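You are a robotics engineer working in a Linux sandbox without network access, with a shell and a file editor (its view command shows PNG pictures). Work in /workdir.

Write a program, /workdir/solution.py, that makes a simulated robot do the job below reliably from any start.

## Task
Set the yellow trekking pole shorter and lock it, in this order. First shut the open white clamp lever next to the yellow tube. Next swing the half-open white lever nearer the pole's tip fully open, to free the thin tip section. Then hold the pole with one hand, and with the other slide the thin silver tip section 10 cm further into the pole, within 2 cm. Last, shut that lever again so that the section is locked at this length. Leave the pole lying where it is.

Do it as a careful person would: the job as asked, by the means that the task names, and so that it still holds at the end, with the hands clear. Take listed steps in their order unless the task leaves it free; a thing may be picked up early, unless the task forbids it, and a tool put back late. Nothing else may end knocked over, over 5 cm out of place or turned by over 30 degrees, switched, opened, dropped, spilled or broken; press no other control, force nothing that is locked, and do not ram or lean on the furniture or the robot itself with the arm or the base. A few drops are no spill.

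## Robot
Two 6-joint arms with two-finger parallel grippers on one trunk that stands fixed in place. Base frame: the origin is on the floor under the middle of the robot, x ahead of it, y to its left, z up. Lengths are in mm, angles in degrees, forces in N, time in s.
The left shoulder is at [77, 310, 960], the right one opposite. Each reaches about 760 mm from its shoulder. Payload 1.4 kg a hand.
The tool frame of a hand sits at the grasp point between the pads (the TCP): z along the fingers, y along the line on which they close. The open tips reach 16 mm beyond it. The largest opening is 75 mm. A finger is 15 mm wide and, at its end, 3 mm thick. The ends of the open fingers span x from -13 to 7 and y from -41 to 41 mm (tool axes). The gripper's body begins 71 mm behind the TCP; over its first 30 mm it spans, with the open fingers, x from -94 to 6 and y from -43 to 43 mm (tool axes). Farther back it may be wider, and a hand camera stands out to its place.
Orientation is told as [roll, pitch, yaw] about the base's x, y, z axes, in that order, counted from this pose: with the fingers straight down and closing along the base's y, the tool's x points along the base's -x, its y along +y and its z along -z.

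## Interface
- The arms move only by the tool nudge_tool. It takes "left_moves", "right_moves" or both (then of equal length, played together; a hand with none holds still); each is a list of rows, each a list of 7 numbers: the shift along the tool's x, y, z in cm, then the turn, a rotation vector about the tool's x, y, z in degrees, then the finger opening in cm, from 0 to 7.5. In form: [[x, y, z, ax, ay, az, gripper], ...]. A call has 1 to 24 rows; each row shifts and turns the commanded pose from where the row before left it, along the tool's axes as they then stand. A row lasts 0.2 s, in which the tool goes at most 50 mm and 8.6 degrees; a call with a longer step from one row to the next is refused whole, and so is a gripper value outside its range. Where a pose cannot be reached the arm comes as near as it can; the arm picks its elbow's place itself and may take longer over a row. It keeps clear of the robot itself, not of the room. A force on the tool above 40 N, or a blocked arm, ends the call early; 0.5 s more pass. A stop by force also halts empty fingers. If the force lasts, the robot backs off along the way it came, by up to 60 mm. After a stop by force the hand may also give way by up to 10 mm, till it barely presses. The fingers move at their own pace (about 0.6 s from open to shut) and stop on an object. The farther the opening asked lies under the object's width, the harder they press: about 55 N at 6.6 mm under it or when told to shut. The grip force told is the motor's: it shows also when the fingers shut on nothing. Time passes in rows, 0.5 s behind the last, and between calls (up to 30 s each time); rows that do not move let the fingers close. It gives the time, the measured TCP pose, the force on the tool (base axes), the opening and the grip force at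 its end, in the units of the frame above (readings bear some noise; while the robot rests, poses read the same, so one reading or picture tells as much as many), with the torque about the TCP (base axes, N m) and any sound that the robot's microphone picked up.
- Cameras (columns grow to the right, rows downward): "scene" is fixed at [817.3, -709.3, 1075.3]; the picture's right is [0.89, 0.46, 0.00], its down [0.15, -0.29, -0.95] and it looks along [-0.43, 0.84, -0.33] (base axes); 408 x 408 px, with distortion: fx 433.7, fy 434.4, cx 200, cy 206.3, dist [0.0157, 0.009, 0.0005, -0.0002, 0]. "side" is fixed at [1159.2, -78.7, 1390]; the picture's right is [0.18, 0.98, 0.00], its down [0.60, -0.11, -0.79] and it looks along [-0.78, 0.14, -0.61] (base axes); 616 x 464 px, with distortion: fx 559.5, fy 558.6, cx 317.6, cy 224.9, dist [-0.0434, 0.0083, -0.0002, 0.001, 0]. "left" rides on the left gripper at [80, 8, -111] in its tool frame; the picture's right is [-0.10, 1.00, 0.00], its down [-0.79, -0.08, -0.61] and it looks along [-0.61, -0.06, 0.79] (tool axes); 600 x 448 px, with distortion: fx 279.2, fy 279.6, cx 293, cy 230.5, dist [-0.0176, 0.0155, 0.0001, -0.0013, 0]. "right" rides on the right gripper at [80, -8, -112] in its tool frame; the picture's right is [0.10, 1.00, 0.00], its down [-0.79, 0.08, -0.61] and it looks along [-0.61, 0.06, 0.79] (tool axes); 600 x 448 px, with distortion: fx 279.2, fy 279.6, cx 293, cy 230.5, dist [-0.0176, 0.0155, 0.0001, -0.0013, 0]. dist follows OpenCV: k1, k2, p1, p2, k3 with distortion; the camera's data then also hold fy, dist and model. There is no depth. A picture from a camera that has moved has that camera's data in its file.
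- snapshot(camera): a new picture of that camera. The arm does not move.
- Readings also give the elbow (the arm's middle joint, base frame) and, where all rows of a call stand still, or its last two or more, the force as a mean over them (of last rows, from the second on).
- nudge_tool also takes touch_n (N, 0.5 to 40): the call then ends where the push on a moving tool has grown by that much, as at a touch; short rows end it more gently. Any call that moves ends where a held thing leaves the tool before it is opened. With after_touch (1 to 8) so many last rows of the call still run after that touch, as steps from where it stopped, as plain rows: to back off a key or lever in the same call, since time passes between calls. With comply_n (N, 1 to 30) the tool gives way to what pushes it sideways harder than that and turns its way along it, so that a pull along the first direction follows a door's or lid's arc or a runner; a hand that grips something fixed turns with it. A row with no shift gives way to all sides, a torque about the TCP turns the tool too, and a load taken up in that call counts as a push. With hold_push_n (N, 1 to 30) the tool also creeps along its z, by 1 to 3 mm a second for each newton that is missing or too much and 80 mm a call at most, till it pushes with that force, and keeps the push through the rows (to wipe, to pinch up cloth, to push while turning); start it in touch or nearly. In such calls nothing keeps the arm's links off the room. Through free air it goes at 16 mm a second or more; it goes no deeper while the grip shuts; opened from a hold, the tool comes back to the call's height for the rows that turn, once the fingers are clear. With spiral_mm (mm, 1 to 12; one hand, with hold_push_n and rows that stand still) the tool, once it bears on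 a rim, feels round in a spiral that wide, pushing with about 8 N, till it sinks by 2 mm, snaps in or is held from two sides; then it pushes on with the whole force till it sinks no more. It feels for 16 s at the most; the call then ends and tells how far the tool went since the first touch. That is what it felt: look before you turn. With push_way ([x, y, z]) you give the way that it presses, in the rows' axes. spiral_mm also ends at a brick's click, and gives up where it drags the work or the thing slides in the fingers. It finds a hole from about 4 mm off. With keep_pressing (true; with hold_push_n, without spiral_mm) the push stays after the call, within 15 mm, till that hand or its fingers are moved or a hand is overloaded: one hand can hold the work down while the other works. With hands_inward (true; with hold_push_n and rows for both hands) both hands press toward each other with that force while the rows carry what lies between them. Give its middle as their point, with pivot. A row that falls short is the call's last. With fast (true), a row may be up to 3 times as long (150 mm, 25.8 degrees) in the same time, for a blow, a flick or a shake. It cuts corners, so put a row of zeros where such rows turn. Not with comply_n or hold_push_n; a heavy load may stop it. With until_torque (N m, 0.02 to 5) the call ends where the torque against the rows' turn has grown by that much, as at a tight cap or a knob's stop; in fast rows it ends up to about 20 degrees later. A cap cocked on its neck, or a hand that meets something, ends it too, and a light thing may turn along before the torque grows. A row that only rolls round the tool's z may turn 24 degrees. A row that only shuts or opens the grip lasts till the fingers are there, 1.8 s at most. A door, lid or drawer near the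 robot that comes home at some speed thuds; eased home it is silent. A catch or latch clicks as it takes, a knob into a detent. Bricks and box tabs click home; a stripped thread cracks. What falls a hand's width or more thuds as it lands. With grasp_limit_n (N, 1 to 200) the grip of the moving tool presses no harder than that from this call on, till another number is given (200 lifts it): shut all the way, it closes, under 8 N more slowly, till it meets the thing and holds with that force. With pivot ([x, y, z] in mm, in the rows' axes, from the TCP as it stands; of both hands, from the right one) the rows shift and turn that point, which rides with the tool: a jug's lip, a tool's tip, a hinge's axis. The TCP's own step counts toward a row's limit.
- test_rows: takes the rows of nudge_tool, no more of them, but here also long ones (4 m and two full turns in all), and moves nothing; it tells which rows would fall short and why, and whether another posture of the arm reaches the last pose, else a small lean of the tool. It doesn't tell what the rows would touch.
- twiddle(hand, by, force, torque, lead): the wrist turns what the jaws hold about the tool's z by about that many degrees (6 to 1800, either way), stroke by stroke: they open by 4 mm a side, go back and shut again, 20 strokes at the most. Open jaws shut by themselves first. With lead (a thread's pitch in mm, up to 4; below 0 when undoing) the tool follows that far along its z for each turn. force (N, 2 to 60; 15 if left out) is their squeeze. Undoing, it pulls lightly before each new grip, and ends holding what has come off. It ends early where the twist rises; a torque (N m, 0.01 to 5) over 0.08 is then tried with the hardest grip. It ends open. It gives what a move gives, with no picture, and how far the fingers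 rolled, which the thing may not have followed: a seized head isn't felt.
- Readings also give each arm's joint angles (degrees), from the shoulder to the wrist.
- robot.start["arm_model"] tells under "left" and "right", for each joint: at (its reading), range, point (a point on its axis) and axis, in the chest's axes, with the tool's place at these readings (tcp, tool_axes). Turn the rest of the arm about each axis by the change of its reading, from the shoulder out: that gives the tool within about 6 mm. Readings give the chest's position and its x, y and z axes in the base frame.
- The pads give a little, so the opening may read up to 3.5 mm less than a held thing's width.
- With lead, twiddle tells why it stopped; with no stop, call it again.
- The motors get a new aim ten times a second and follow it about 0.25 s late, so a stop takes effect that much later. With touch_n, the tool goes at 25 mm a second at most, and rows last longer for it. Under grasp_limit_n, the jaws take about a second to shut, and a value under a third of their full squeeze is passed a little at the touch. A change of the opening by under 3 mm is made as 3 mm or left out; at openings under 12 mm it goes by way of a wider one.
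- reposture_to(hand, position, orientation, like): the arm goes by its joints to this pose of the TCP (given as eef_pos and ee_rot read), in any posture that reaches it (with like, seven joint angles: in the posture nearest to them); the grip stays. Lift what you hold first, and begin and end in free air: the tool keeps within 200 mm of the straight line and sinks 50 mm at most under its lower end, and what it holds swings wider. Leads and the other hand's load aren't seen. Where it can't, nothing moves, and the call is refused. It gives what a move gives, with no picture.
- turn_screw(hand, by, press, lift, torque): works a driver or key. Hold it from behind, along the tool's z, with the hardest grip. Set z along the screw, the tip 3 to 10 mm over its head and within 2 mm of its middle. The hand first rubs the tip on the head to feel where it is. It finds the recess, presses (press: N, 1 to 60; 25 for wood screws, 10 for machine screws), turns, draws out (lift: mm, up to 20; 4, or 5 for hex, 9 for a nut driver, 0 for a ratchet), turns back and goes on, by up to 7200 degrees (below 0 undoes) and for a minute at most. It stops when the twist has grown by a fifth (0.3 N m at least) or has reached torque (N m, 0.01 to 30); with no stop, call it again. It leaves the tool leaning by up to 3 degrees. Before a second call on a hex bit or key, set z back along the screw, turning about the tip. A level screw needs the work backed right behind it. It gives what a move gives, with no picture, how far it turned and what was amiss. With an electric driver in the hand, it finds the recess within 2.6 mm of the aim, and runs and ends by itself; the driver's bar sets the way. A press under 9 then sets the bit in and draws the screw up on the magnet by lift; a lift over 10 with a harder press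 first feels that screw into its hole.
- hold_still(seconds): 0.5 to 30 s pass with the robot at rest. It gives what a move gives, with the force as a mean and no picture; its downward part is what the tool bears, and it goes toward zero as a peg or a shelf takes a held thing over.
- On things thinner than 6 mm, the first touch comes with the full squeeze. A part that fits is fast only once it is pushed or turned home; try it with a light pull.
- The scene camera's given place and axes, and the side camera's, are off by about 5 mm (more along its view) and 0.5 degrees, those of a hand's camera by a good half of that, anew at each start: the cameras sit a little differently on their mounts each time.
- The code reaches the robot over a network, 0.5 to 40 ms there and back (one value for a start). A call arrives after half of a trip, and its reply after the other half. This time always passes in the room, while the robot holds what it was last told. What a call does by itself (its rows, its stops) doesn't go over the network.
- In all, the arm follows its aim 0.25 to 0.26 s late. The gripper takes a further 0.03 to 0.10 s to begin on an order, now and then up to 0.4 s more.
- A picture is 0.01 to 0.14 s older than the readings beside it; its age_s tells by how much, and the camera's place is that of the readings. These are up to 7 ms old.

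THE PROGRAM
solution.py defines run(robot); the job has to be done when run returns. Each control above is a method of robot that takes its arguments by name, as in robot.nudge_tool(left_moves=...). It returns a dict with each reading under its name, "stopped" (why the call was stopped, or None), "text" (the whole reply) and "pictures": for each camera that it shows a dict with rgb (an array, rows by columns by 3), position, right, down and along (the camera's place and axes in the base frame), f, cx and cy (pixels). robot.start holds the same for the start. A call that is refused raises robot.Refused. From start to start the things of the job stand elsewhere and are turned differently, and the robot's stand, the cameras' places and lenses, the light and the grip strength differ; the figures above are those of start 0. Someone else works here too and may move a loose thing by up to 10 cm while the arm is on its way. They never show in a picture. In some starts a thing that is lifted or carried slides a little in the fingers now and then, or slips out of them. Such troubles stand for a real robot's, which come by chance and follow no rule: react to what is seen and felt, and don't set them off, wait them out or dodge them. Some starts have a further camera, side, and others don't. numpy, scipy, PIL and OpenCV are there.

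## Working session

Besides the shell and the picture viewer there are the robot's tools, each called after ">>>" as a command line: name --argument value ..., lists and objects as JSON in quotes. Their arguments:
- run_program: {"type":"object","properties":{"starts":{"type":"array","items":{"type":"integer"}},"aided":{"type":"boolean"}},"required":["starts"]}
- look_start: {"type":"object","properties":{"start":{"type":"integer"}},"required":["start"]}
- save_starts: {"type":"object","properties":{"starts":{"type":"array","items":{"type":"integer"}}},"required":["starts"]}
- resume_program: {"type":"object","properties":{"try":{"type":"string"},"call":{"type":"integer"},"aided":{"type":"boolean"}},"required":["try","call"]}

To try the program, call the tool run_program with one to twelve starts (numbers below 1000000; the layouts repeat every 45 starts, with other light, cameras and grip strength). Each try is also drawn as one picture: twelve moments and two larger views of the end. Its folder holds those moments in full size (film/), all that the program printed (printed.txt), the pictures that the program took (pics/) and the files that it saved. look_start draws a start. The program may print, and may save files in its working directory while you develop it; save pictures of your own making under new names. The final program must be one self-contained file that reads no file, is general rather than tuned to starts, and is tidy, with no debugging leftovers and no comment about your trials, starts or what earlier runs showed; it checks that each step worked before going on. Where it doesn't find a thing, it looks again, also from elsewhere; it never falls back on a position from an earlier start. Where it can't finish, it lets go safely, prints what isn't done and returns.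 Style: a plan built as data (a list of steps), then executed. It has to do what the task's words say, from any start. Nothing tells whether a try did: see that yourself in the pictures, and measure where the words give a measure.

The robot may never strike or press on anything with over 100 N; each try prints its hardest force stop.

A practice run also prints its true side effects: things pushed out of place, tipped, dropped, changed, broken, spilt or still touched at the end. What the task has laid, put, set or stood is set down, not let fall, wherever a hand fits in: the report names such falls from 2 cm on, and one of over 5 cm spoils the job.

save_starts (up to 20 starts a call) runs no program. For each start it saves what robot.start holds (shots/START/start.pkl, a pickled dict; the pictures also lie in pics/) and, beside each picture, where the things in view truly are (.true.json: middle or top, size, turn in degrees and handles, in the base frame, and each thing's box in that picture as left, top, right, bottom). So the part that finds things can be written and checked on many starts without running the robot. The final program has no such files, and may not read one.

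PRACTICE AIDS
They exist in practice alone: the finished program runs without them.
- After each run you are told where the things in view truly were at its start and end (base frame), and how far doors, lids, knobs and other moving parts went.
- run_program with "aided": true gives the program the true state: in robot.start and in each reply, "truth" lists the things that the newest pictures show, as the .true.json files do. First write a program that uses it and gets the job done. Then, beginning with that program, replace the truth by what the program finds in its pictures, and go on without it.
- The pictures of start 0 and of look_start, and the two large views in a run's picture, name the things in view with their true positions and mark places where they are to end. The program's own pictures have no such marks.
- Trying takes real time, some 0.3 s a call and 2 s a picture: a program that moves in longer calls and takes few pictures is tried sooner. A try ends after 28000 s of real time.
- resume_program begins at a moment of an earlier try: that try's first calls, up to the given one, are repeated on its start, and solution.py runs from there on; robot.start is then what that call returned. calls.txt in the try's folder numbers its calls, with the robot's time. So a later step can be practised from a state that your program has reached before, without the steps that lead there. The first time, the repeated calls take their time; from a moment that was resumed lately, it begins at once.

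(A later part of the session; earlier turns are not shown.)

>>> run_program --starts '[27,47,61,69,89,63]' --aided true

```text
start 27: the program ran to its end; ended at 246 s after 219 calls; force stops 0; side effects: none; picture: runs/019_start27/film.png
truly, at the start (base frame, mm): pole eight upper lever middle [354.0, -343.0, 742.0], turned to 110.0 degrees (shut 0.0, open 110.0); pole eight lower lever middle [357.0, -196.0, 741.0], turned to 60.0 degrees (shut 0.0, open 110.0); number eight trekking pole middle [321.0, -570.0, 729.0], turned 86.0 degrees; pole eight lower section middle [346.0, -157.0, 720.0], slid to 200.0 (shut 0.0, open 330.0); pole eight middle section middle [332.0, -372.0, 721.0], slid to 100.0 (shut 0.0, open 340.0); tool drawer middle [262.0, -462.0, 593.0], slid to 0.0 (shut 0.0, open 300.0); wrist strap middle [71.0, -693.0, 715.0]
truly, at the end (base frame, mm): pole eight upper lever middle [346.0, -346.0, 734.0], turned to -0.0 degrees (shut 0.0, open 110.0); pole eight lower lever middle [359.0, -200.0, 734.0], turned to -0.0 degrees (shut 0.0, open 110.0); number eight trekking pole middle [321.0, -574.0, 729.0], turned 85.0 degrees; pole eight lower section middle [346.0, -257.0, 721.0], slid to 103.5 (shut 0.0, open 330.0); pole eight lower thumb nut middle [367.0, -201.0, 710.0], turned to 360.0 degrees (shut 0.0, open 540.0); pole eight middle section middle [336.0, -376.0, 721.0], slid to 100.0 (shut 0.0, open 340.0); pole eight upper thumb nut middle [355.0, -348.0, 711.0], turned to 360.0 degrees (shut 0.0, open 540.0); tool drawer middle [262.0, -462.0, 593.0], slid to 0.0 (shut 0.0, open 300.0); wrist strap middle [301.0, -782.0, 727.0]; wrist strap middle [71.0, -693.0, 715.0]; wrist strap middle [32.0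, -781.0, 730.0]; wrist strap middle [-12.0, -714.0, 716.0]; wrist strap middle [-45.0, -786.0, 730.0]
truly, parts that move: pole eight upper lever turns from 0 (shut) to 110 (open) degrees: 110 at the start, -0 to 110 on the way, -0 at the end; pole eight lower lever turns from 0 (shut) to 110 (open) degrees: 60 at the start, -0 to 110 on the way, -0 at the end; pole eight lower section slides from 0 (shut) to 330 (open) mm: 200 at the start, 103.5 to 200 on the way, 103.5 at the end; pole eight middle section slides from 0 (shut) to 340 (open) mm: 100 at the start, 100 to 100 on the way, 100 at the end; tool drawer slides from 0 (shut) to 300 (open) mm: 0 at the start, 0 to 0 on the way, 0 at the end; pole eight upper thumb nut turns from 0 (shut) to 540 (open) degrees: 360 at the start, 360 to 360 on the way, 360 at the end; pole eight lower thumb nut turns from 0 (shut) to 540 (open) degrees: 360 at the start, 360 to 360 on the way, 360 at the end
The pole is set shorter and locked.

start 47: the program ran to its end; ended at 251 s after 225 calls; force stops 0; side effects: none; picture: runs/019_start47/film.png
truly, at the start (base frame, mm): pole eight upper lever middle [520.0, -81.0, 742.0], turned to 110.0 degrees (shut 0.0, open 110.0); pole eight lower lever middle [579.0, 54.0, 742.0], turned to 60.0 degrees (shut 0.0, open 110.0); number eight trekking pole middle [401.0, -277.0, 729.0], turned 63.0 degrees; pole eight lower section middle [585.0, 94.0, 721.0], slid to 200.0 (shut 0.0, open 330.0); wrist strap middle [305.0, -463.0, 727.0]; pole eight middle section middle [488.0, -99.0, 722.0], slid to 100.0 (shut 0.0, open 340.0); wrist strap middle [592.0, -379.0, 715.0]
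truly, at the end (base frame, mm): pole eight upper lever middle [507.0, -76.0, 735.0], turned to -0.0 degrees (shut 0.0, open 110.0); pole eight lower lever middle [574.0, 55.0, 734.0], turned to -0.0 degrees (shut 0.0, open 110.0); number eight trekking pole middle [399.0, -277.0, 729.0], turned 63.0 degrees; pole eight lower section middle [541.0, 8.0, 721.0], slid to 104.2 (shut 0.0, open 330.0); pole eight upper thumb nut middle [515.0, -80.0, 712.0], turned to 360.0 degrees (shut 0.0, open 540.0); pole eight middle section middle [487.0, -99.0, 722.0], slid to 100.3 (shut 0.0, open 340.0); wrist strap middle [302.0, -463.0, 726.0]; wrist strap middle [592.0, -379.0, 715.0]; wrist strap middle [614.0, -462.0, 716.0]; wrist strap middle [681.0, -418.0, 730.0]; wrist strap middle [626.0, -536.0, 716.0]; wrist strap middle [686.0, -495.0, 730.0]; wrist strap middle [587.0, -604.0, 715.0]
truly, parts that move: pole eight upper lever turns from 0 (shut) to 110 (open) degrees: 110 at the start, -0 to 110 on the way, -0 at the end; pole eight lower lever turns from 0 (shut) to 110 (open) degrees: 60 at the start, -0 to 110 on the way, -0 at the end; pole eight lower section slides from 0 (shut) to 330 (open) mm: 200 at the start, 104.2 to 200.1 on the way, 104.2 at the end; pole eight middle section slides from 0 (shut) to 340 (open) mm: 100 at the start, 100 to 100.3 on the way, 100.3 at the end; tool drawer slides from 0 (shut) to 300 (open) mm: 0 at the start, 0 to 0 on the way, 0 at the end; pole eight upper thumb nut turns from 0 (shut) to 540 (open) degrees: 360 at the start, 360 to 360 on the way, 360 at the end; pole eight lower thumb nut turns from 0 (shut) to 540 (open) degrees: 360 at the start, 360 to 360 on the way, 360 at the end
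The pole is set shorter and locked.

start 61: the program ran to its end; ended at 256 s after 224 calls; force stops 0; side effects: none; picture: runs/019_start61/film.png
truly, at the start (base frame, mm): pole eight upper lever middle [348.0, -297.0, 742.0], turned to 110.0 degrees (shut 0.0, open 110.0); pole eight lower lever middle [339.0, -150.0, 741.0], turned to 60.0 degrees (shut 0.0, open 110.0); number eight trekking pole middle [334.0, -526.0, 729.0], turned 91.0 degrees; pole eight lower section middle [325.0, -112.0, 720.0], slid to 200.0 (shut 0.0, open 330.0); pole eight middle section middle [329.0, -328.0, 721.0], slid to 100.0 (shut 0.0, open 340.0); tool drawer middle [312.0, -412.0, 593.0], slid to 0.0 (shut 0.0, open 300.0); wrist strap middle [121.0, -643.0, 715.0]
truly, at the end (base frame, mm): pole eight upper lever middle [342.0, -299.0, 734.0], turned to -0.0 degrees (shut 0.0, open 110.0); pole eight lower lever middle [341.0, -152.0, 734.0], turned to -0.0 degrees (shut 0.0, open 110.0); number eight trekking pole middle [338.0, -528.0, 729.0], turned 90.0 degrees; pole eight lower section middle [333.0, -213.0, 721.0], slid to 100.5 (shut 0.0, open 330.0); pole eight middle section middle [334.0, -330.0, 721.0], slid to 100.0 (shut 0.0, open 340.0); pole eight upper thumb nut middle [350.0, -300.0, 711.0], turned to 360.0 degrees (shut 0.0, open 540.0); tool drawer middle [312.0, -412.0, 593.0], slid to 0.0 (shut 0.0, open 300.0); wrist strap middle [335.0, -737.0, 727.0]; wrist strap middle [121.0, -643.0, 715.0]; wrist strap middle [38.0, -664.0, 716.0]; wrist strap middle [82.0, -731.0, 730.0]; wrist strap middle [5.0, -736.0, 730.0]; wrist strap middle [-36.0, -676.0, 716.0]
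truly, parts that move: pole eight upper lever turns from 0 (shut) to 110 (open) degrees: 110 at the start, -0 to 110 on the way, -0 at the end; pole eight lower lever turns from 0 (shut) to 110 (open) degrees: 60 at the start, -0 to 110 on the way, -0 at the end; pole eight lower section slides from 0 (shut) to 330 (open) mm: 200 at the start, 100.5 to 200 on the way, 100.5 at the end; pole eight middle section slides from 0 (shut) to 340 (open) mm: 100 at the start, 100 to 100 on the way, 100 at the end; tool drawer slides from 0 (shut) to 300 (open) mm: 0 at the start, 0 to 0 on the way, 0 at the end; pole eight upper thumb nut turns from 0 (shut) to 540 (open) degrees: 360 at the start, 360 to 360 on the way, 360 at the end; pole eight lower thumb nut turns from 0 (shut) to 540 (open) degrees: 360 at the start, 360 to 360 on the way, 360 at the end
The pole is set shorter and locked.

start 69: the program ran to its end; ended at 410 s after 292 calls; force stops 0; side effects: none; picture: runs/019_start69/film.png
truly, at the start (base frame, mm): pole eight upper lever middle [653.0, -28.0, 742.0], turned to 110.0 degrees (shut 0.0, open 110.0); pole eight lower lever middle [679.0, 117.0, 742.0], turned to 60.0 degrees (shut 0.0, open 110.0); number eight trekking pole middle [585.0, -247.0, 729.0], turned 77.0 degrees; pole eight lower section middle [675.0, 157.0, 721.0], slid to 200.0 (shut 0.0, open 330.0); pole eight middle section middle [627.0, -54.0, 722.0], slid to 100.0 (shut 0.0, open 340.0)
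truly, at the end (base frame, mm): pole eight upper lever middle [628.0, -25.0, 735.0], turned to -0.0 degrees (shut 0.0, open 110.0); pole eight lower lever middle [684.0, 112.0, 742.0], turned to 110.0 degrees (shut 0.0, open 110.0); number eight trekking pole middle [555.0, -241.0, 729.0], turned 73.0 degrees; pole eight lower section middle [680.0, 167.0, 721.0], slid to 212.6 (shut 0.0, open 330.0); wrist strap middle [491.0, -441.0, 726.0]; packed sleeping bag middle [126.0, 800.0, 828.0], turned -90.0 degrees
truly, parts that move: pole eight upper lever turns from 0 (shut) to 110 (open) degrees: 110 at the start, -0 to 110 on the way, -0 at the end; pole eight lower lever turns from 0 (shut) to 110 (open) degrees: 60 at the start, 59.9 to 110 on the way, 110 at the end; pole eight lower section slides from 0 (shut) to 330 (open) mm: 200 at the start, 200 to 213.6 on the way, 212.6 at the end; pole eight middle section slides from 0 (shut) to 340 (open) mm: 100 at the start, 100 to 100.1 on the way, 100.1 at the end; tool drawer slides from 0 (shut) to 300 (open) mm: 0 at the start, 0 to 0 on the way, 0 at the end; pole eight upper thumb nut turns from 0 (shut) to 540 (open) degrees: 360 at the start, 360 to 360 on the way, 360 at the end; pole one middle section slides from 0 (shut) to 340 (open) mm: 27 at the start, 27 to 27 on the way, 27 at the end; pole two middle section slides from 0 (shut) to 340 (open) mm: 0 at the start, 0 to 0 on the way, 0 at the end
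Could not slide the tip section in: the left hand did not get hold of the tube
Could not slide the tip section in: the left camera does not show the pole where it should be
Could not slide the tip section in: the left hand did not get hold of the tube
Could not slide the tip section in: the left camera does not show the pole where it should be
Not done: slide the tip section in; shut the lower lever; let go of the pole

start 89: the program ran to its end; ended at 293 s after 264 calls; force stops 0; side effects: none; picture: runs/019_start89/film.png
truly, at the start (base frame, mm): pole eight upper lever middle [555.0, -106.0, 742.0], turned to 110.0 degrees (shut 0.0, open 110.0); pole eight lower lever middle [608.0, 31.0, 742.0], turned to 60.0 degrees (shut 0.0, open 110.0); number eight trekking pole middle [446.0, -308.0, 729.0], turned 66.0 degrees; pole eight lower section middle [612.0, 71.0, 721.0], slid to 200.0 (shut 0.0, open 330.0); wrist strap middle [358.0, -498.0, 727.0]; wrist strap middle [642.0, -429.0, 715.0]; wrist strap middle [664.0, -512.0, 716.0]; wrist strap middle [637.0, -654.0, 715.0]; wrist strap middle [676.0, -586.0, 716.0]; pole eight middle section middle [524.0, -126.0, 722.0], slid to 100.0 (shut 0.0, open 340.0); spares drawer middle [412.0, -775.0, 593.0], slid to 0.0 (shut 0.0, open 300.0); wrist strap middle [582.0, -810.0, 724.0]
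truly, at the end (base frame, mm): pole eight upper lever middle [544.0, -102.0, 735.0], turned to -0.0 degrees (shut 0.0, open 110.0); pole eight lower lever middle [604.0, 32.0, 734.0], turned to -0.0 degrees (shut 0.0, open 110.0); number eight trekking pole middle [445.0, -308.0, 729.0], turned 66.0 degrees; pole eight lower section middle [570.0, -24.0, 721.0], slid to 96.1 (shut 0.0, open 330.0); pole eight middle section middle [524.0, -127.0, 722.0], slid to 100.1 (shut 0.0, open 340.0); wrist strap middle [357.0, -498.0, 727.0]; pole eight upper thumb nut middle [551.0, -106.0, 712.0], turned to 360.0 degrees (shut 0.0, open 540.0); wrist strap middle [642.0, -429.0, 715.0]; wrist strap middle [664.0, -512.0, 716.0]; wrist strap middle [731.0, -468.0, 730.0]; wrist strap middle [676.0, -586.0, 716.0]; wrist strap middle [736.0, -545.0, 730.0]; wrist strap middle [637.0, -654.0, 715.0]
truly, parts that move: pole eight upper lever turns from 0 (shut) to 110 (open) degrees: 110 at the start, -0 to 110 on the way, -0 at the end; pole eight lower lever turns from 0 (shut) to 110 (open) degrees: 60 at the start, -0 to 110 on the way, -0 at the end; pole eight lower section slides from 0 (shut) to 330 (open) mm: 200 at the start, 96.1 to 200 on the way, 96.1 at the end; pole eight middle section slides from 0 (shut) to 340 (open) mm: 100 at the start, 100 to 100.1 on the way, 100.1 at the end; spares drawer slides from 0 (shut) to 300 (open) mm: 0 at the start, 0 to 0 on the way, 0 at the end; tool drawer slides from 0 (shut) to 300 (open) mm: 0 at the start, 0 to 0 on the way, 0 at the end; pole eight upper thumb nut turns from 0 (shut) to 540 (open) degrees: 360 at the start, 360 to 360 on the way, 360 at the end; pole eight lower thumb nut turns from 0 (shut) to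 540 (open) degrees: 360 at the start, 360 to 360 on the way, 360 at the end
The pole is set shorter and locked.

start 63: the program ran to its end; ended at 266 s after 230 calls; force stops 0; side effects: none; picture: runs/019_start63/film.png
truly, at the start (base frame, mm): pole eight upper lever middle [524.0, 142.0, 742.0], turned to 110.0 degrees (shut 0.0, open 110.0); pole eight lower lever middle [510.0, -5.0, 742.0], turned to 60.0 degrees (shut 0.0, open 110.0); number eight trekking pole middle [573.0, 366.0, 729.0], turned -98.0 degrees; pole eight lower section middle [517.0, -44.0, 721.0], slid to 200.0 (shut 0.0, open 330.0); wrist strap middle [605.0, 573.0, 727.0]; pole eight upper thumb nut middle [527.0, 142.0, 712.0], turned to 360.0 degrees (shut 0.0, open 540.0); spares drawer middle [462.0, -275.0, 593.0], slid to 0.0 (shut 0.0, open 300.0); pole eight middle section middle [548.0, 169.0, 722.0], slid to 100.0 (shut 0.0, open 340.0); wrist strap middle [687.0, -154.0, 715.0]; wrist strap middle [632.0, -310.0, 724.0]
truly, at the end (base frame, mm): pole eight upper lever middle [534.0, 141.0, 735.0], turned to -0.0 degrees (shut 0.0, open 110.0); pole eight lower lever middle [514.0, -5.0, 734.0], turned to -0.0 degrees (shut 0.0, open 110.0); number eight trekking pole middle [570.0, 367.0, 729.0], turned -98.0 degrees; pole eight lower section middle [530.0, 52.0, 721.0], slid to 102.9 (shut 0.0, open 330.0); pole eight lower thumb nut middle [505.0, -3.0, 711.0], turned to 360.9 degrees (shut 0.0, open 540.0); pole eight middle section middle [545.0, 170.0, 722.0], slid to 100.1 (shut 0.0, open 340.0); pole eight upper thumb nut middle [525.0, 143.0, 712.0], turned to 360.0 degrees (shut 0.0, open 540.0); wrist strap middle [600.0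, 574.0, 727.0]; wrist strap middle [687.0, -154.0, 715.0]; wrist strap middle [714.0, -12.0, 716.0]; wrist strap middle [693.0, 71.0, 715.0]; wrist strap middle [726.0, -86.0, 716.0]; wrist strap middle [632.0, -310.0, 724.0]; wrist strap middle [786.0, -45.0, 730.0]; wrist strap middle [781.0, 32.0, 730.0]; wrist strap middle [724.0, -245.0, 716.0]
truly, parts that move: pole eight upper lever turns from 0 (shut) to 110 (open) degrees: 110 at the start, -0 to 110 on the way, -0 at the end; pole eight lower lever turns from 0 (shut) to 110 (open) degrees: 60 at the start, -0 to 110 on the way, -0 at the end; pole eight lower section slides from 0 (shut) to 330 (open) mm: 200 at the start, 102.9 to 200 on the way, 102.9 at the end; pole eight upper thumb nut turns from 0 (shut) to 540 (open) degrees: 360 at the start, 360 to 360 on the way, 360 at the end; spares drawer slides from 0 (shut) to 300 (open) mm: 0 at the start, 0 to 0 on the way, 0 at the end; pole eight middle section slides from 0 (shut) to 340 (open) mm: 100 at the start, 100 to 100.1 on the way, 100.1 at the end; tool drawer slides from 0 (shut) to 300 (open) mm: 0 at the start, 0 to 0 on the way, 0 at the end; pole eight lower thumb nut turns from 0 (shut) to 540 (open) degrees: 360 at the start, 360 to 360.9 on the way, 360.9 at the end
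The pole is set shorter and locked.
```

```bash
cd /workdir && cat v/t3.txt | cut -c1-130; grep -n "== slide" runs/019_start69/log.txt; awk '/== slide/{f=1} f' runs/019_start69/log.txt | cut -c1-170 | head -60
```

```text
 0 | e=[0 1 7] a=[0 0] dot=1 sil=202 9s | e=[9 4 2] a=[0 0] dot=1 sil=199 6s True
 1 | e=[-3  4  8] a=[0 0] dot=1 sil=203 7s | e=[-9  0 13] a=[1 0] dot=1 sil=204 5s True
 2 | e=[ 2 -5  6] a=[0 0] dot=1 sil=203 6s | e=[ 1 -5  3] a=[ 1 -1] dot=1 sil=204 10s True
 3 | e=[-1 -2  4] a=[ 1 -1] dot=1 sil=203 26s | e=[ 0 -1  3] a=[ 1 -1] dot=1 sil=203 15s True
 4 | e=[-3 -4  1] a=[ 1 -1] dot=1 sil=203 17s | e=[-4  4 -3] a=[ 1 -1] dot=1 sil=203 7s True
 5 | e=[ 8 -8 14] a=[-1  1] dot=1 sil=204 13s | e=[-1  8  6] a=[0 0] dot=1 sil=203 8s True
 6 | e=[ 0 -4  0] a=[1 0] dot=1 sil=203 11s | e=[ 3 -5 -3] a=[1 0] dot=1 sil=203 4s True
 7 | e=[ 8 -7 12] a=[0 0] dot=1 sil=202 6s | e=[ 10 -11  12] a=[0 0] dot=1 sil=203 5s True
 8 | e=[ 7 -1  3] a=[0 0] dot=1 sil=201 7s | e=[7 1 0] a=[1 0] dot=1 sil=204 5s True
 9 | e=[-4 -5  3] a=[1 0] dot=1 sil=203 6s | e=[-5 -2  2] a=[1 0] dot=1 sil=204 5s True
10 | e=[  3 -12  -2] a=[0 0] dot=1 sil=204 11s | e=[  1 -10   1] a=[-1  0] dot=1 sil=202 10s True
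11 | e=[ 2 -1 -2] a=[0 0] dot=1 sil=203 9s | e=[ 1 -6 -6] a=[-1 -1] dot=1 sil=203 5s True
12 | e=[4 0 7] a=[0 0] dot=1 sil=202 9s | e=[ 2 -6  7] a=[0 0] dot=1 sil=202 9s True
13 | e=[ 9  3 -3] a=[0 0] dot=1 sil=204 14s | e=[ 9  9 -3] a=[0 0] dot=1 sil=203 7s True
14 | e=[-2  4  4] a=[0 0] dot=1 sil=202 8s | e=[-6  3  5] a=[0 0] dot=1 sil=203 5s True
15 | e=[3 2 2] a=[0 0] dot=1 sil=203 9s | e=[ 1 -5  1] a=[-1 -1] dot=1 sil=203 6s True
16 | e=[-1 -1  2] a=[1 0] dot=1 sil=203 12s | e=[-3  6 -2] a=[2 0] dot=1 sil=203 9s True
17 | e=[-3  2  4] a=[0 1] dot=1 sil=202 10s | e=[0 2 5] a=[0 1] dot=1 sil=203 5s True
18 | e=[-2  0  2] a=[0 0] dot=1 sil=203 12s | e=[6 2 3] a=[0 0] dot=1 sil=201 8s True
19 | e=[8 6 2] a=[0 0] dot=1 sil=202 9s | e=[ 2  3 -4] a=[-1  0] dot=1 sil=205 8s True
20 | e=[ 0 -8  5] a=[0 0] dot=1 sil=204 7s | e=[-3 -3  3] a=[ 1 -1] dot=1 sil=203 5s True
21 | e=[ 2 -2  5] a=[0 0] dot=1 sil=202 9s | e=[ 0 -2  3] a=[-1  0] dot=1 sil=202 4s True
22 | e=[  2 -11   4] a=[0 0] dot=1 sil=203 7s | e=[  1 -14   7] a=[0 0] dot=1 sil=203 7s True
23 | e=[-4  0  6] a=[0 0] dot=1 sil=203 8s | e=[ 7 -3  9] a=[0 0] dot=1 sil=205 5s True
24 | e=[-2 -2  1] a=[0 0] dot=1 sil=203 8s | e=[ 10 -22  10] a=[-1  0] dot=1 sil=203 4s True
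25 | e=[ 3 -3  6] a=[0 0] dot=1 sil=203 7s | e=[ 5 -2  3] a=[0 0] dot=1 sil=203 7s True
26 | e=[1 1 7] a=[0 0] dot=1 sil=203 7s | e=[2 1 8] a=[0 0] dot=1 sil=202 4s True
27 | e=[ 2 -4 -2] a=[1 0] dot=1 sil=203 7s | e=[ 1 -4 -2] a=[1 0] dot=1 sil=203 5s True
28 | e=[-1  2  4] a=[0 0] dot=1 sil=201 7s | e=[3 6 4] a=[1 1] dot=1 sil=204 5s True
29 | e=[-7 -4  5] a=[0 0] dot=1 sil=204 7s | e=[-1  0  1] a=[-1  0] dot=1 sil=202 6s True
30 | e=[3 0 1] a=[0 0] dot=1 sil=201 7s | e=[ 0 -1  1] a=[-1  0] dot=1 sil=201 4s True
31 | e=[7 5 4] a=[0 0] dot=1 sil=202 8s | e=[10  5  2] a=[0 0] dot=1 sil=202 6s True
32 | e=[-5  1  1] a=[0 0] dot=1 sil=203 9s | e=[-4  1  2] a=[-1  1] dot=1 sil=203 6s True
33 | e=[ 4 -3  9] a=[0 0] dot=1 sil=203 10s | e=[10  2 17] a=[-1  0] dot=1 sil=203 7s True
34 | e=[-6 -7  6] a=[0 0] dot=1 sil=203 9s | e=[-5 -1 -1] a=[0 0] dot=1 sil=203 7s True
118:== slide the tip section in 109
179:== slide the tip section in 170
209:== slide the tip section in 203
277:== slide the tip section in 272
== slide the tip section in 109
   STANCE 220.0 c 11.0 x 1.0 0.1 0.1 z 0.1 -0.5 -0.9
  110 l to 315.0 48.0 116.0 | at 315.1 51.2 112.0 | F -1.4 5.7 -2.9 | o -226.3 4.9 6.4 | dq -0.1 -0.7 -0.5 0.0 0.2 0.5
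111 l LOOK m=45 sh=0.70 ch 2.8 -5.2 -3.0 0.9 0.8 -0.1 sd 9.0 12.7 12.5 1.7 1.8 1.9 skew 1.4 -1.9 0.1 [-0 110 200 100] 
   SILVER 203.0 5.0 [-0 110 200 100]
  112 l to 320.0 0.0 85.0 | at 320.3 -0.9 89.1 | F -2.4 14.7 0.4 | o -226.3 4.9 6.4 | dq 0.3 0.9 -0.4 -0.1 0.5 0.4
113 l LOOK m=20 sh=0.70 ch -1.6 2.8 1.0 -0.6 -0.2 -0.6 sd 6.7 8.8 9.2 1.2 1.4 3.7 skew 1.4 -1.9 0.3 [-0 110 200 100] 
  114 l to 320.0 0.0 0.0 | at 319.8 -1.8 -2.8 | F 1.6 -8.1 -1.2 | o -226.4 4.8 6.4 | dq 0.2 -1.1 0.9 -0.6 0.1 -0.1
115 l LOOK m=20 sh=0.72 ch -0.7 0.3 0.6 -0.2 -0.1 -0.1 sd 6.6 8.0 8.3 1.0 1.4 3.7 skew 1.3 -1.9 0.4 [-0 110 200 100] 
  116 l fingers 26 -> 26.1
  117 l to 320.0 0.0 0.0 | at 319.0 -2.5 6.2 | F -1.0 9.0 2.0 | o -226.4 4.8 6.4 | dq -0.0 0.7 0.4 -0.1 -0.0 -0.1
  118 l to 320.0 0.0 0.0 | at 320.0 0.5 -2.9 | F -0.8 4.9 1.7 | o -226.4 4.8 6.4 | dq -0.1 0.2 0.8 -0.5 0.2 0.2
119 l LOOK m=12 sh=0.53 ch 2.5 -1.7 -0.5 0.1 -0.1 0.8 sd 4.5 5.3 6.3 0.9 1.3 4.0 skew 1.2 -2.2 0.4 [-0 110 200 100] 
  120 l fingers 8 -> 8.3
  121 l to 320.0 0.0 0.0 | at 319.1 1.4 -1.2 | F -1.7 7.2 2.3 | o -226.3 4.9 6.4 | dq -0.3 0.4 0.1 -0.0 -0.1 0.4
  122 l to 320.5 -2.5 -4.3 | at 320.2 -2.2 -3.4 | F -1.2 8.2 2.4 | o -226.3 5.0 6.4 | dq -0.4 0.7 -0.3 0.3 -0.4 0.3
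  123 l to 321.0 -5.0 -8.6 | at 320.7 -4.3 -8.8 | F -0.2 -2.6 -1.0 | o -226.3 5.0 6.4 | dq -0.4 0.5 -0.0 0.0 -0.4 0.3
  124 l to 321.6 -7.5 -12.9 | at 321.0 -6.0 -12.0 | F -1.7 7.6 1.5 | o -226.3 5.0 6.4 | dq -0.4 0.9 -0.6 0.2 -0.4 0.2
  125 l to 322.1 -9.9 -17.2 | at 321.6 -8.2 -14.2 | F -0.6 8.3 2.7 | o -226.3 5.0 6.4 | dq -0.3 1.2 -0.6 -0.2 -0.3 0.2
  126 l to 322.6 -12.4 -21.5 | at 321.7 -8.1 -15.3 | F -4.0 15.7 6.4 | o -226.3 5.0 6.4 | dq -0.3 1.8 -0.5 -1.5 -0.2 -0.1
  127 l to 323.1 -14.9 -25.8 | at 321.9 -8.2 -15.7 | F -2.2 11.8 7.1 | o -226.3 5.0 6.3 | dq -0.3 2.4 -0.6 -2.6 -0.3 -0.2
   FELT 5.0 0.3 4.1 9.8 13.4 16.4 17.4 17.8
   TOUCH 2.2 0.1 -0.5 -0.9 1.0 0.1 0.1
  128 l to 319.8 1.1 1.9 | at 318.8 6.8 -5.6 | F 1.3 -8.1 -3.7 | o -226.3 5.1 6.4 | dq -0.3 -0.7 -0.9 0.1 -0.2 -0.1
  129 l to 319.8 1.1 1.9 | at 320.4 1.5 2.9 | F -1.1 7.9 0.1 | o -226.3 5.1 6.4 | dq -0.2 -0.2 -1.6 0.7 -0.1 -0.3
  130 l fingers 26 -> 26.3
  131 l to 319.8 1.1 1.9 | at 320.2 0.6 15.7 | F -1.9 12.4 4.8 | o -226.3 5.1 6.4 | dq -0.1 2.3 -1.5 -1.0 -0.1 -0.3
  132 l to 319.8 1.1 1.9 | at 319.9 0.1 14.3 | F -2.8 11.7 9.5 | o -226.3 5.0 6.3 | dq -0.3 3.1 -0.1 -3.8 -0.9 -0.5
  133 l to 319.8 1.1 1.9 | at 321.2 -0.6 13.6 | F -3.2 6.1 13.1 | o -226.3 5.7 6.2 | dq -0.5 3.7 1.8 -5.9 -2.0 -0.7
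  134 l to 319.8 1.1 1.9 | at 327.6 -1.7 13.0 | F -1.9 3.5 14.2 | o -226.2 7.8 6.1 | dq -0.4 4.5 1.8 -5.5 -3.7 -0.9
  135 l to 319.8 1.1 1.9 | at 325.8 -2.9 12.2 | F -2.7 11.4 17.3 | o -226.4 9.3 6.0 | dq -0.2 5.1 1.8 -4.1 -5.3 -0.8
  136 l fingers 0 -> 0.0
PRINT Could not slide the tip section in: the left hand did not get hold of the tube
  137 l to 324.2 2.2 18.2 | at 325.5 1.2 18.0 | F -1.7 5.1 15.5 | o -225.4 11.6 6.3 | dq -0.0 5.3 1.1 -3.6 -5.1 -0.6
  138 l fingers 24 -> 23.9
  139 l to 324.2 2.2 18.2 | at 315.5 -10.2 -10.1 | F 1.1 -10.6 -1.9 | o -226.1 12.1 6.2 | dq 0.2 0.4 0.4 3.4 -1.2 0.6
  140 l to 313.3 6.9 95.0 | at 300.8 11.4 36.9 | F 1.2 0.4 -2.9 | o -226.1 12.0 6.2 | dq 0.1 -0.9 -0.9 0.6 -0.2 0.3
  141 l to 313.3 6.9 95.0 | at 312.2 8.1 94.4 | F 2.1 -7.9 -2.8 | o -226.2 12.0 6.2 | dq 0.1 -0.5 -1.6 0.8 0.3 0.3
  142 l fingers 75 -> 74.9
  143 r to -226.1 12.0 6.2 | at -225.2 10.2 11.2 | F 0.8 -1.8 -0.3 | o 312.3 7.4 97.4 | dq 0.1 -0.1 -0.2 -0.1 0.3 -0.0
  144 r fingers 42 -> 41.6
  145 r to -226.1 12.0 6.2 | at -225.2 19.0 1.7 | F 1.6 -3.4 -1.6 | o 312.2 7.4 97.5 | dq -0.2 -0.8 -0.5 0.4 0.2 -0.0
  146 r to -231.2 20.1 95.0 | at -230.7 24.4 89.9 | F 0.5 -2.6 -2.4 | o 312.1 7.4 97.6 | dq 0.2 -1.1 -0.2 0.2 0.2 0.2
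  147 r fingers 75 -> 74.5
155 r LOOK m=38 sh=0.93 ch -6.2 1.9 -13.0 -1.0 -0.5 0.0 sd 15.0 19.9 19.3 3.3 3.3 0.8 skew -0.4 -0.6 0.8 [-0 110 210 100] 
  156 r to -245.0 0.0 0.0 | at -246.2 -2.8 -1.0 | F 0.6 -0.9 1.8 | o 5.8 5.7 135.4 | dq -0.1 1.2 -0.6 0.1 -0.5 1.0
157 r LOOK m=40 sh=0.92 ch -2.7 -0.4 -2.6 -0.0 -0.1 0.0 sd 7.0 7.3 15.7 1.1 3.1 1.7 skew -0.4 -0.7 0.8 [-0 110 210 100] 
  158 r fingers 42 -> 41.6
  159 r to -245.0 0.0 0.0 | at -245.2 2.1 -0.8 | F 0.7 -4.5 0.0 | o 5.6 5.5 135.5 | dq 0.1 1.5 -1.6 0.7 -0.3 0.8
160 r LOOK m=37 sh=0.82 ch 0.8 1.0 -2.1 0.1 -0.3 0.0 sd 5.0 5.2 13.0 1.0 3.0 2.3 skew -0.2 -1.0 0.8 [-0 110 210 100] 
  161 r to -245.0 0.0 0.0 | at -246.7 1.1 -2.9 | F -1.9 6.5 0.8 | o 5.5 5.6 135.4 | dq 0.3 1.1 -1.9 0.5 0.1 0.8
  162 r to -245.0 0.0 0.0 | at -244.3 -0.5 -1.6 | F -0.5 -3.5 -3.3 | o 5.5 5.6 135.4 | dq 0.2 -0.3 -1.6 0.8 -0.1 0.7
  163 r to -244.5 -0.5 -4.9 | at -245.7 -2.5 -2.4 | F -1.9 10.9 1.9 | o 5.4 5.5 135.4 | dq 0.3 1.1 -1.5 0.6 -0.5 0.6
  164 r to -244.0 -1.0 -9.9 | at -244.5 -1.0 -7.4 | F -1.1 5.7 1.7 | o 5.4 5.5 135.5 | dq 0.1 1.1 -1.6 0.1 -0.5 0.6
  165 r to -243.4 -1.6 -14.8 | at -243.7 -1.4 -11.7 | F -1.4 5.9 1.8 | o 5.3 5.5 135.5 | dq 0.1 1.1 -1.4 -0.2 -0.4 0.7
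  166 r to -242.9 -2.1 -19.8 | at -243.8 -1.7 -12.3 | F -2.2 6.5 3.4 | o 5.4 5.4 135.5 | dq 0.2 1.7 -1.5 -0.7 -0.5 0.8
  167 r to -242.4 -2.6 -24.7 | at -243.4 -1.7 -12.6 | F -2.6 3.9 6.3 | o 5.3 5.4 135.5 | dq 0.2 2.3 -1.4 -1.6 -0.4 0.8
   FELT 5.0 1.7 2.6 7.5 11.9 12.5 12.8
   TOUCH 7.2 0.1 -0.1 -1.0 1.0 0.0 0.1
  168 r to -245.0 0.0 0.0 | at -245.2 2.0 -1.4 | F -0.2 -2.7 -1.6 | o 5.3 5.4 135.5 | dq -0.1 -0.6 -0.9 0.5 -0.5 0.5
```

View /workdir/runs/019_start69/film.png

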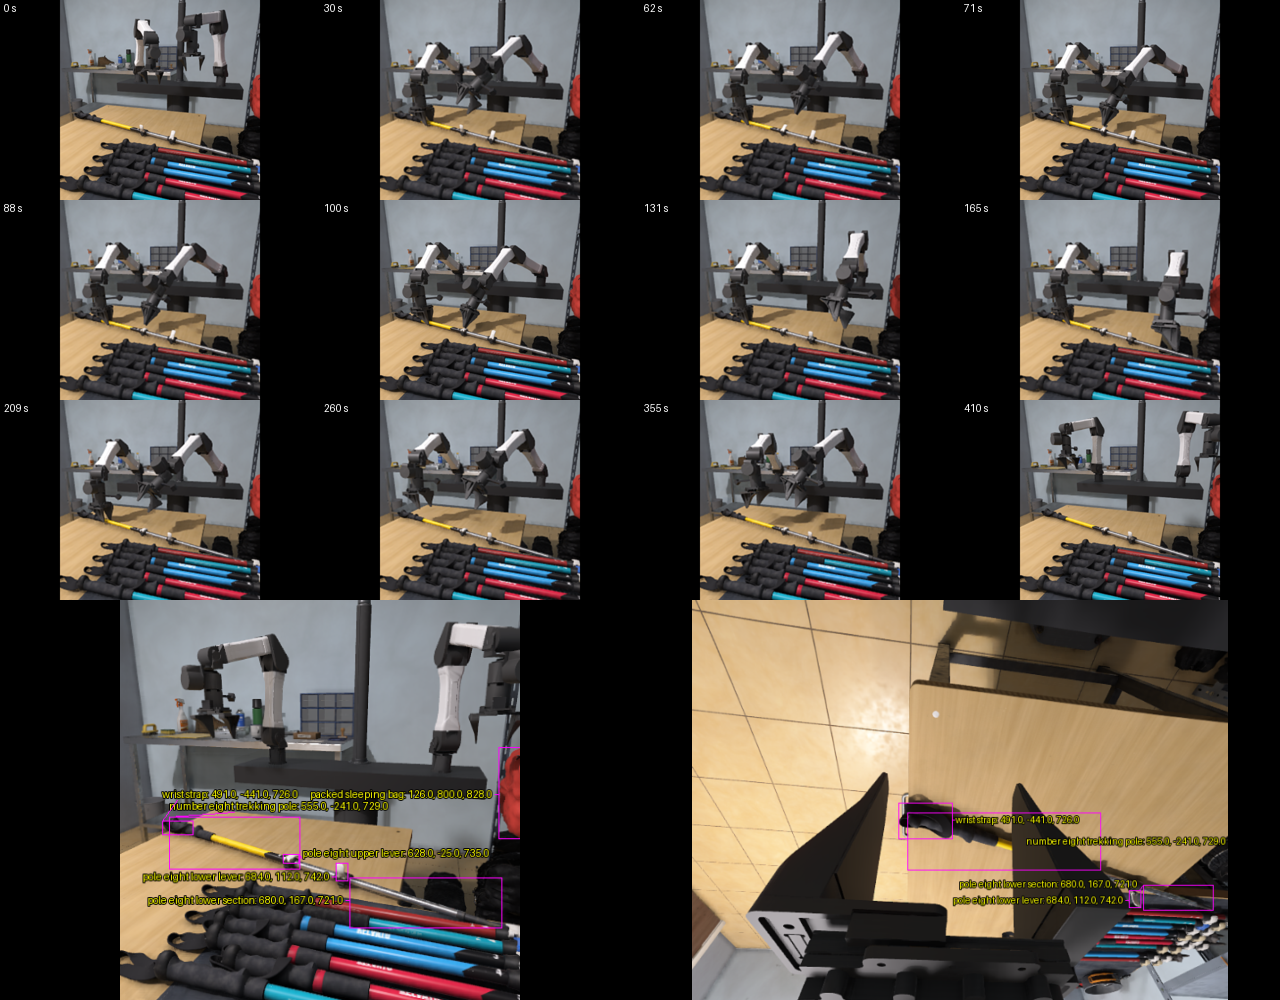

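```bash
cd /workdir && python rp.py 019_start69:111,113,115,119 && awk '/== slide/{f++} f>=2' runs/019_start69/log.txt | grep -vE " r to| r fing" | cut -c1-150 | head -70
```

```text
== slide the tip section in 170
   STANCE 205.0 c 15.5 x -0.9 -0.2 -0.3 z 0.4 -0.5 -0.7
  172 l to 147.0 0.0 84.7 | at 146.3 1.3 84.0 | F 1.1 10.4 0.2 | o -249.0 6.6 6.3 | dq -0.1 1.9 -2.5 1.1 0.3 0.0
173 l LOOK m=29 sh=0.47 ch -5.2 7.9 3.1 0.4 -2.2 0.0 sd 15.2 17.1 16.3 3.3 3.3 0.8 skew -0.5 -1.8 -0.1 [-0 110 210 100] 
   SILVER 266.0 7.2 [-0 110 210 100]
  174 l to 123.0 72.0 84.7 | at 122.0 67.5 84.5 | F -1.2 -9.9 -2.2 | o -249.1 6.6 6.3 | dq 0.0 -0.2 -0.4 -0.1 0.1 -0.1
175 l LOOK m=35 sh=0.39 ch -2.8 -1.6 0.1 0.5 -0.3 0.1 sd 7.6 7.2 9.6 1.2 1.4 1.7 skew -0.5 -1.8 -0.1 [-0 110 210 100] FAIL
PRINT Could not slide the tip section in: the left camera does not show the pole where it should be
188 r LOOK m=38 sh=0.91 ch -2.4 4.8 -11.1 -0.8 -0.1 0.1 sd 15.2 20.2 19.5 3.3 3.3 1.1 skew -0.5 -0.3 0.6 [-0 110 210 100] 
190 r LOOK m=38 sh=0.85 ch -3.8 -2.4 1.7 -0.3 0.5 0.0 sd 6.7 7.1 15.6 1.1 3.1 1.9 skew -0.6 0.1 0.7 [-0 110 210 100] 
193 r LOOK m=34 sh=0.76 ch -0.4 0.1 -0.6 -0.1 -0.0 0.0 sd 5.0 5.3 12.7 1.0 2.9 2.4 skew -0.3 0.1 0.8 [-0 110 210 100] 
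   FELT 5.0 0.9 4.2 9.6 13.1 13.7 13.9
   TOUCH 6.1 0.1 -0.1 -1.0 1.0 0.0 0.1
== slide the tip section in 203
   STANCE 220.0 c 15.8 x 1.0 -0.1 -0.1 z -0.1 -0.7 -0.7
  204 l to 339.0 24.0 88.1 | at 340.0 21.8 88.0 | F -1.9 6.0 -0.5 | o -248.7 6.9 5.3 | dq 0.1 1.9 -0.4 0.2 0.3 -0.4
205 l LOOK m=28 sh=0.58 ch 5.4 14.4 12.3 -1.2 -2.2 0.3 sd 15.5 23.7 23.0 3.3 3.3 1.1 skew -0.4 -1.9 1.3 [-0 110 210 100] 
   SILVER 208.0 5.5 [-0 110 210 100]
  206 l to 324.9 0.0 85.0 | at 325.1 -0.2 85.8 | F -3.4 11.5 1.9 | o -248.9 6.9 5.3 | dq 0.3 1.9 -0.2 -0.0 -0.0 0.2
207 l LOOK m=21 sh=0.56 ch -2.9 0.6 0.0 -0.1 -0.1 -0.1 sd 5.6 7.7 8.0 1.1 1.4 3.5 skew -0.3 -1.9 1.2 [-0 110 210 100] 
  208 l to 324.9 0.0 0.0 | at 322.3 1.1 -5.5 | F 1.8 -7.0 -2.4 | o -248.9 6.9 5.3 | dq -0.2 0.1 0.6 -1.1 -0.2 -0.1
  209 l to 324.9 0.0 0.0 | at 325.5 0.1 1.1 | F 1.9 -6.1 -3.1 | o -248.9 6.9 5.3 | dq -0.1 0.3 0.6 -1.1 -0.0 -0.0
210 l LOOK m=24 sh=0.61 ch 1.6 0.4 4.7 -0.1 -0.6 1.0 sd 6.2 8.5 8.7 1.1 1.4 2.6 skew -0.0 -2.3 1.2 [-0 110 210 100] 
  211 l fingers 22 -> 22.1
  212 l to 324.9 0.0 0.0 | at 324.5 -0.4 6.7 | F -2.4 7.6 2.6 | o -248.8 7.1 5.3 | dq 0.2 2.6 -1.2 0.5 0.3 0.1
  213 l to 324.9 0.0 0.0 | at 325.2 1.2 -4.1 | F -3.6 10.6 3.2 | o -248.9 7.0 5.3 | dq 0.2 2.0 -0.6 -0.1 0.5 -0.1
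  214 l to 324.9 0.0 0.0 | at 325.9 -1.3 -0.5 | F 2.0 -5.7 -1.9 | o -248.9 7.0 5.3 | dq 0.3 0.5 0.3 -0.6 0.3 -0.1
215 l LOOK m=12 sh=0.62 ch -1.1 -1.5 -0.1 0.1 0.1 -0.1 sd 3.5 5.4 5.6 1.0 1.1 2.7 skew -0.2 -2.2 1.1 [-0 110 210 100] 
  216 l fingers 8 -> 8.3
  217 l to 324.9 0.0 0.0 | at 325.1 -0.5 3.1 | F 1.3 -2.1 0.3 | o -249.0 7.0 5.3 | dq 0.5 2.1 -0.4 0.0 0.9 0.4
  218 l to 324.9 0.0 0.0 | at 323.2 0.4 -1.1 | F 0.8 0.8 1.5 | o -248.9 7.0 5.3 | dq 0.3 2.1 -0.6 0.1 0.7 0.4
  219 l to 324.4 -3.3 -3.7 | at 324.3 -3.1 -3.5 | F -2.9 7.0 1.6 | o -249.0 7.1 5.3 | dq 0.2 2.1 -0.6 -0.1 0.5 0.4
  220 l to 323.9 -6.7 -7.4 | at 324.3 -7.1 -7.3 | F -3.3 7.6 1.8 | o -249.0 7.1 5.3 | dq 0.2 2.0 -0.4 0.0 0.5 0.4
  221 l to 323.3 -10.0 -11.1 | at 322.5 -9.9 -12.1 | F -2.6 8.5 2.2 | o -249.0 7.1 5.3 | dq 0.2 2.0 -0.6 0.1 0.6 0.4
  222 l to 322.8 -13.3 -14.8 | at 322.7 -10.7 -12.7 | F -2.2 9.5 4.2 | o -249.0 7.1 5.3 | dq 0.3 2.7 -0.9 -0.9 0.6 0.3
  223 l to 322.3 -16.6 -18.5 | at 322.6 -10.7 -13.8 | F -3.1 12.9 7.1 | o -248.9 7.0 5.2 | dq 0.4 3.2 -0.4 -3.0 0.5 0.0
  224 l to 321.8 -20.0 -22.2 | at 322.5 -11.1 -14.3 | F -4.8 15.3 9.1 | o -248.9 7.2 5.1 | dq 0.5 3.8 0.0 -4.9 0.6 -0.2
   FELT 5.0 0.7 4.7 10.2 15.8 16.7 17.6 18.2
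   TOUCH 1.8 -0.1 -0.7 -0.7 1.0 -0.1 -0.1
  225 l to 325.1 1.2 1.3 | at 325.1 2.4 -4.9 | F 3.7 -12.6 -5.6 | o -249.1 7.1 5.4 | dq -0.1 -0.0 0.9 -1.3 0.1 -0.2
  226 l to 325.1 1.2 1.3 | at 325.4 1.0 2.0 | F 1.5 -7.3 -2.5 | o -249.1 7.1 5.4 | dq 0.0 0.0 0.7 -1.2 0.4 -0.1
  227 l fingers 22 -> 22.3
  228 l to 325.1 1.2 1.3 | at 326.8 4.7 13.0 | F -2.9 12.8 7.3 | o -249.1 7.1 5.3 | dq 0.5 3.3 -0.5 -2.5 0.4 -0.4
  229 l to 325.1 1.2 1.3 | at 326.7 4.0 11.9 | F -3.8 14.6 11.8 | o -249.1 7.2 5.2 | dq 0.6 4.9 -0.6 -5.4 -0.3 -1.2
  230 l to 325.1 1.2 1.3 | at 327.6 0.5 11.2 | F -4.0 16.6 16.2 | o -248.8 11.0 4.9 | dq 0.7 6.0 -0.6 -6.4 -0.5 -1.4
  231 l to 325.1 1.2 1.3 | at 328.4 -2.4 10.9 | F -1.7 12.3 17.6 | o -249.1 14.8 4.7 | dq 0.8 6.5 0.3 -6.9 -0.8 -1.7
  232 l to 325.1 1.2 1.3 | at 328.9 -3.7 10.3 | F -0.9 9.8 18.4 | o -248.7 17.1 4.6 | dq 1.0 7.0 0.9 -6.0 -1.1 -1.6
  233 l fingers 0 -> 0.0
PRINT Could not slide the tip section in: the left hand did not get hold of the tube
  234 l to 326.9 -10.4 8.2 | at 321.5 -23.5 2.8 | F -0.5 6.9 7.4 | o -249.3 18.1 4.9 | dq 0.5 4.2 0.5 2.7 0.0 -0.3
  235 l fingers 24 -> 23.8
  236 l to 326.9 -10.4 8.2 | at 316.5 -31.8 3.2 | F 2.2 -10.2 -2.3 | o -250.3 20.7 4.9 | dq -0.3 1.6 1.0 5.1 0.2 0.2
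  237 l to 319.8 -7.5 95.0 | at 306.9 -5.0 43.5 | F 0.6 -0.2 -3.6 | o -250.3 20.7 4.9 | dq 0.3 0.7 -1.6 0.7 1.0 0.3
  238 l to 319.8 -7.5 95.0 | at 319.9 -9.6 96.6 | F 2.9 -8.2 -3.6 | o -250.4 20.6 4.9 | dq -0.1 0.3 -0.4 -0.2 0.8 0.2
  239 l fingers 75 -> 75.1
253 r LOOK m=68 sh=0.80 ch -7.5 4.9 -3.0 -0.8 1.0 0.0 sd 15.1 19.1 18.4 3.3 3.3 0.8 skew -0.5 0.7 0.6 [-0 110 213 100] 
255 r LOOK m=61 sh=0.80 ch 1.5 -1.0 -1.1 -0.2 0.4 0.0 sd 5.8 7.2 7.3 1.0 1.4 1.7 skew -0.5 0.9 0.7 [-0 110 213 100] 
258 r LOOK m=55 sh=0.73 ch 2.4 3.0 0.5 0.2 -0.0 -0.0 sd 3.8 4.6 6.5 0.8 1.4 2.3 skew 0.3 0.6 0.7 [-0 110 213 100] 
   FELT 5.0 0.9 2.9 7.7 13.4 15.9 16.3 16.5
   TOUCH 3.5 0.2 -0.1 -1.0 -1.0 -0.0 -0.2
== slide the tip section in 272
   STANCE 220.0 c 13.8 x 1.0 0.1 0.1 z 0.1 -0.6 -0.8
  273 l to 327.0 84.0 99.7 | at 328.1 79.2 99.5 | F 2.4 -7.0 -1.3 | o -224.0 6.5 2.7 | dq -0.3 -1.0 1.1 -0.7 -0.3 -0.1
274 l LOOK m=30 sh=0.56 ch 2.9 1.7 5.5 1.3 -0.7 -0.0 sd 16.1 23.1 22.8 3.3 3.3 0.8 skew -0.3 -0.7 -0.9 [-0 110 213 100] 
   SILVER 210.0 3.4 [-0 110 213 100]
  275 l to 326.8 0.0 85.0 | at 329.1 2.5 88.4 | F -3.2 14.2 0.6 | o -224.1 6.5 2.7 | dq 0.3 1.6 -1.5 0.9 0.1 0.5
276 l LOOK m=10 sh=0.57 ch 1.1 6.7 0.4 -1.0 -0.2 0.1 sd 6.7 9.4 10.2 1.4 1.6 3.4 skew -0.3 -0.8 -0.2 [-0 110 213 100] 
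  277 l to 326.8 0.0 0.0 | at 327.5 1.1 -3.0 | F 2.7 -10.2 -3.3 | o -224.1 6.6 2.7 | dq 0.1 -0.1 -0.5 -0.3 -0.3 0.1
278 l LOOK m=13 sh=0.64 ch 1.6 1.1 0.0 -0.2 -0.4 0.1 sd 6.7 8.5 9.0 1.2 1.7 3.5 skew -0.4 -1.1 -0.1 [-0 110 213 100] 
  279 l fingers 24 -> 23.9
```

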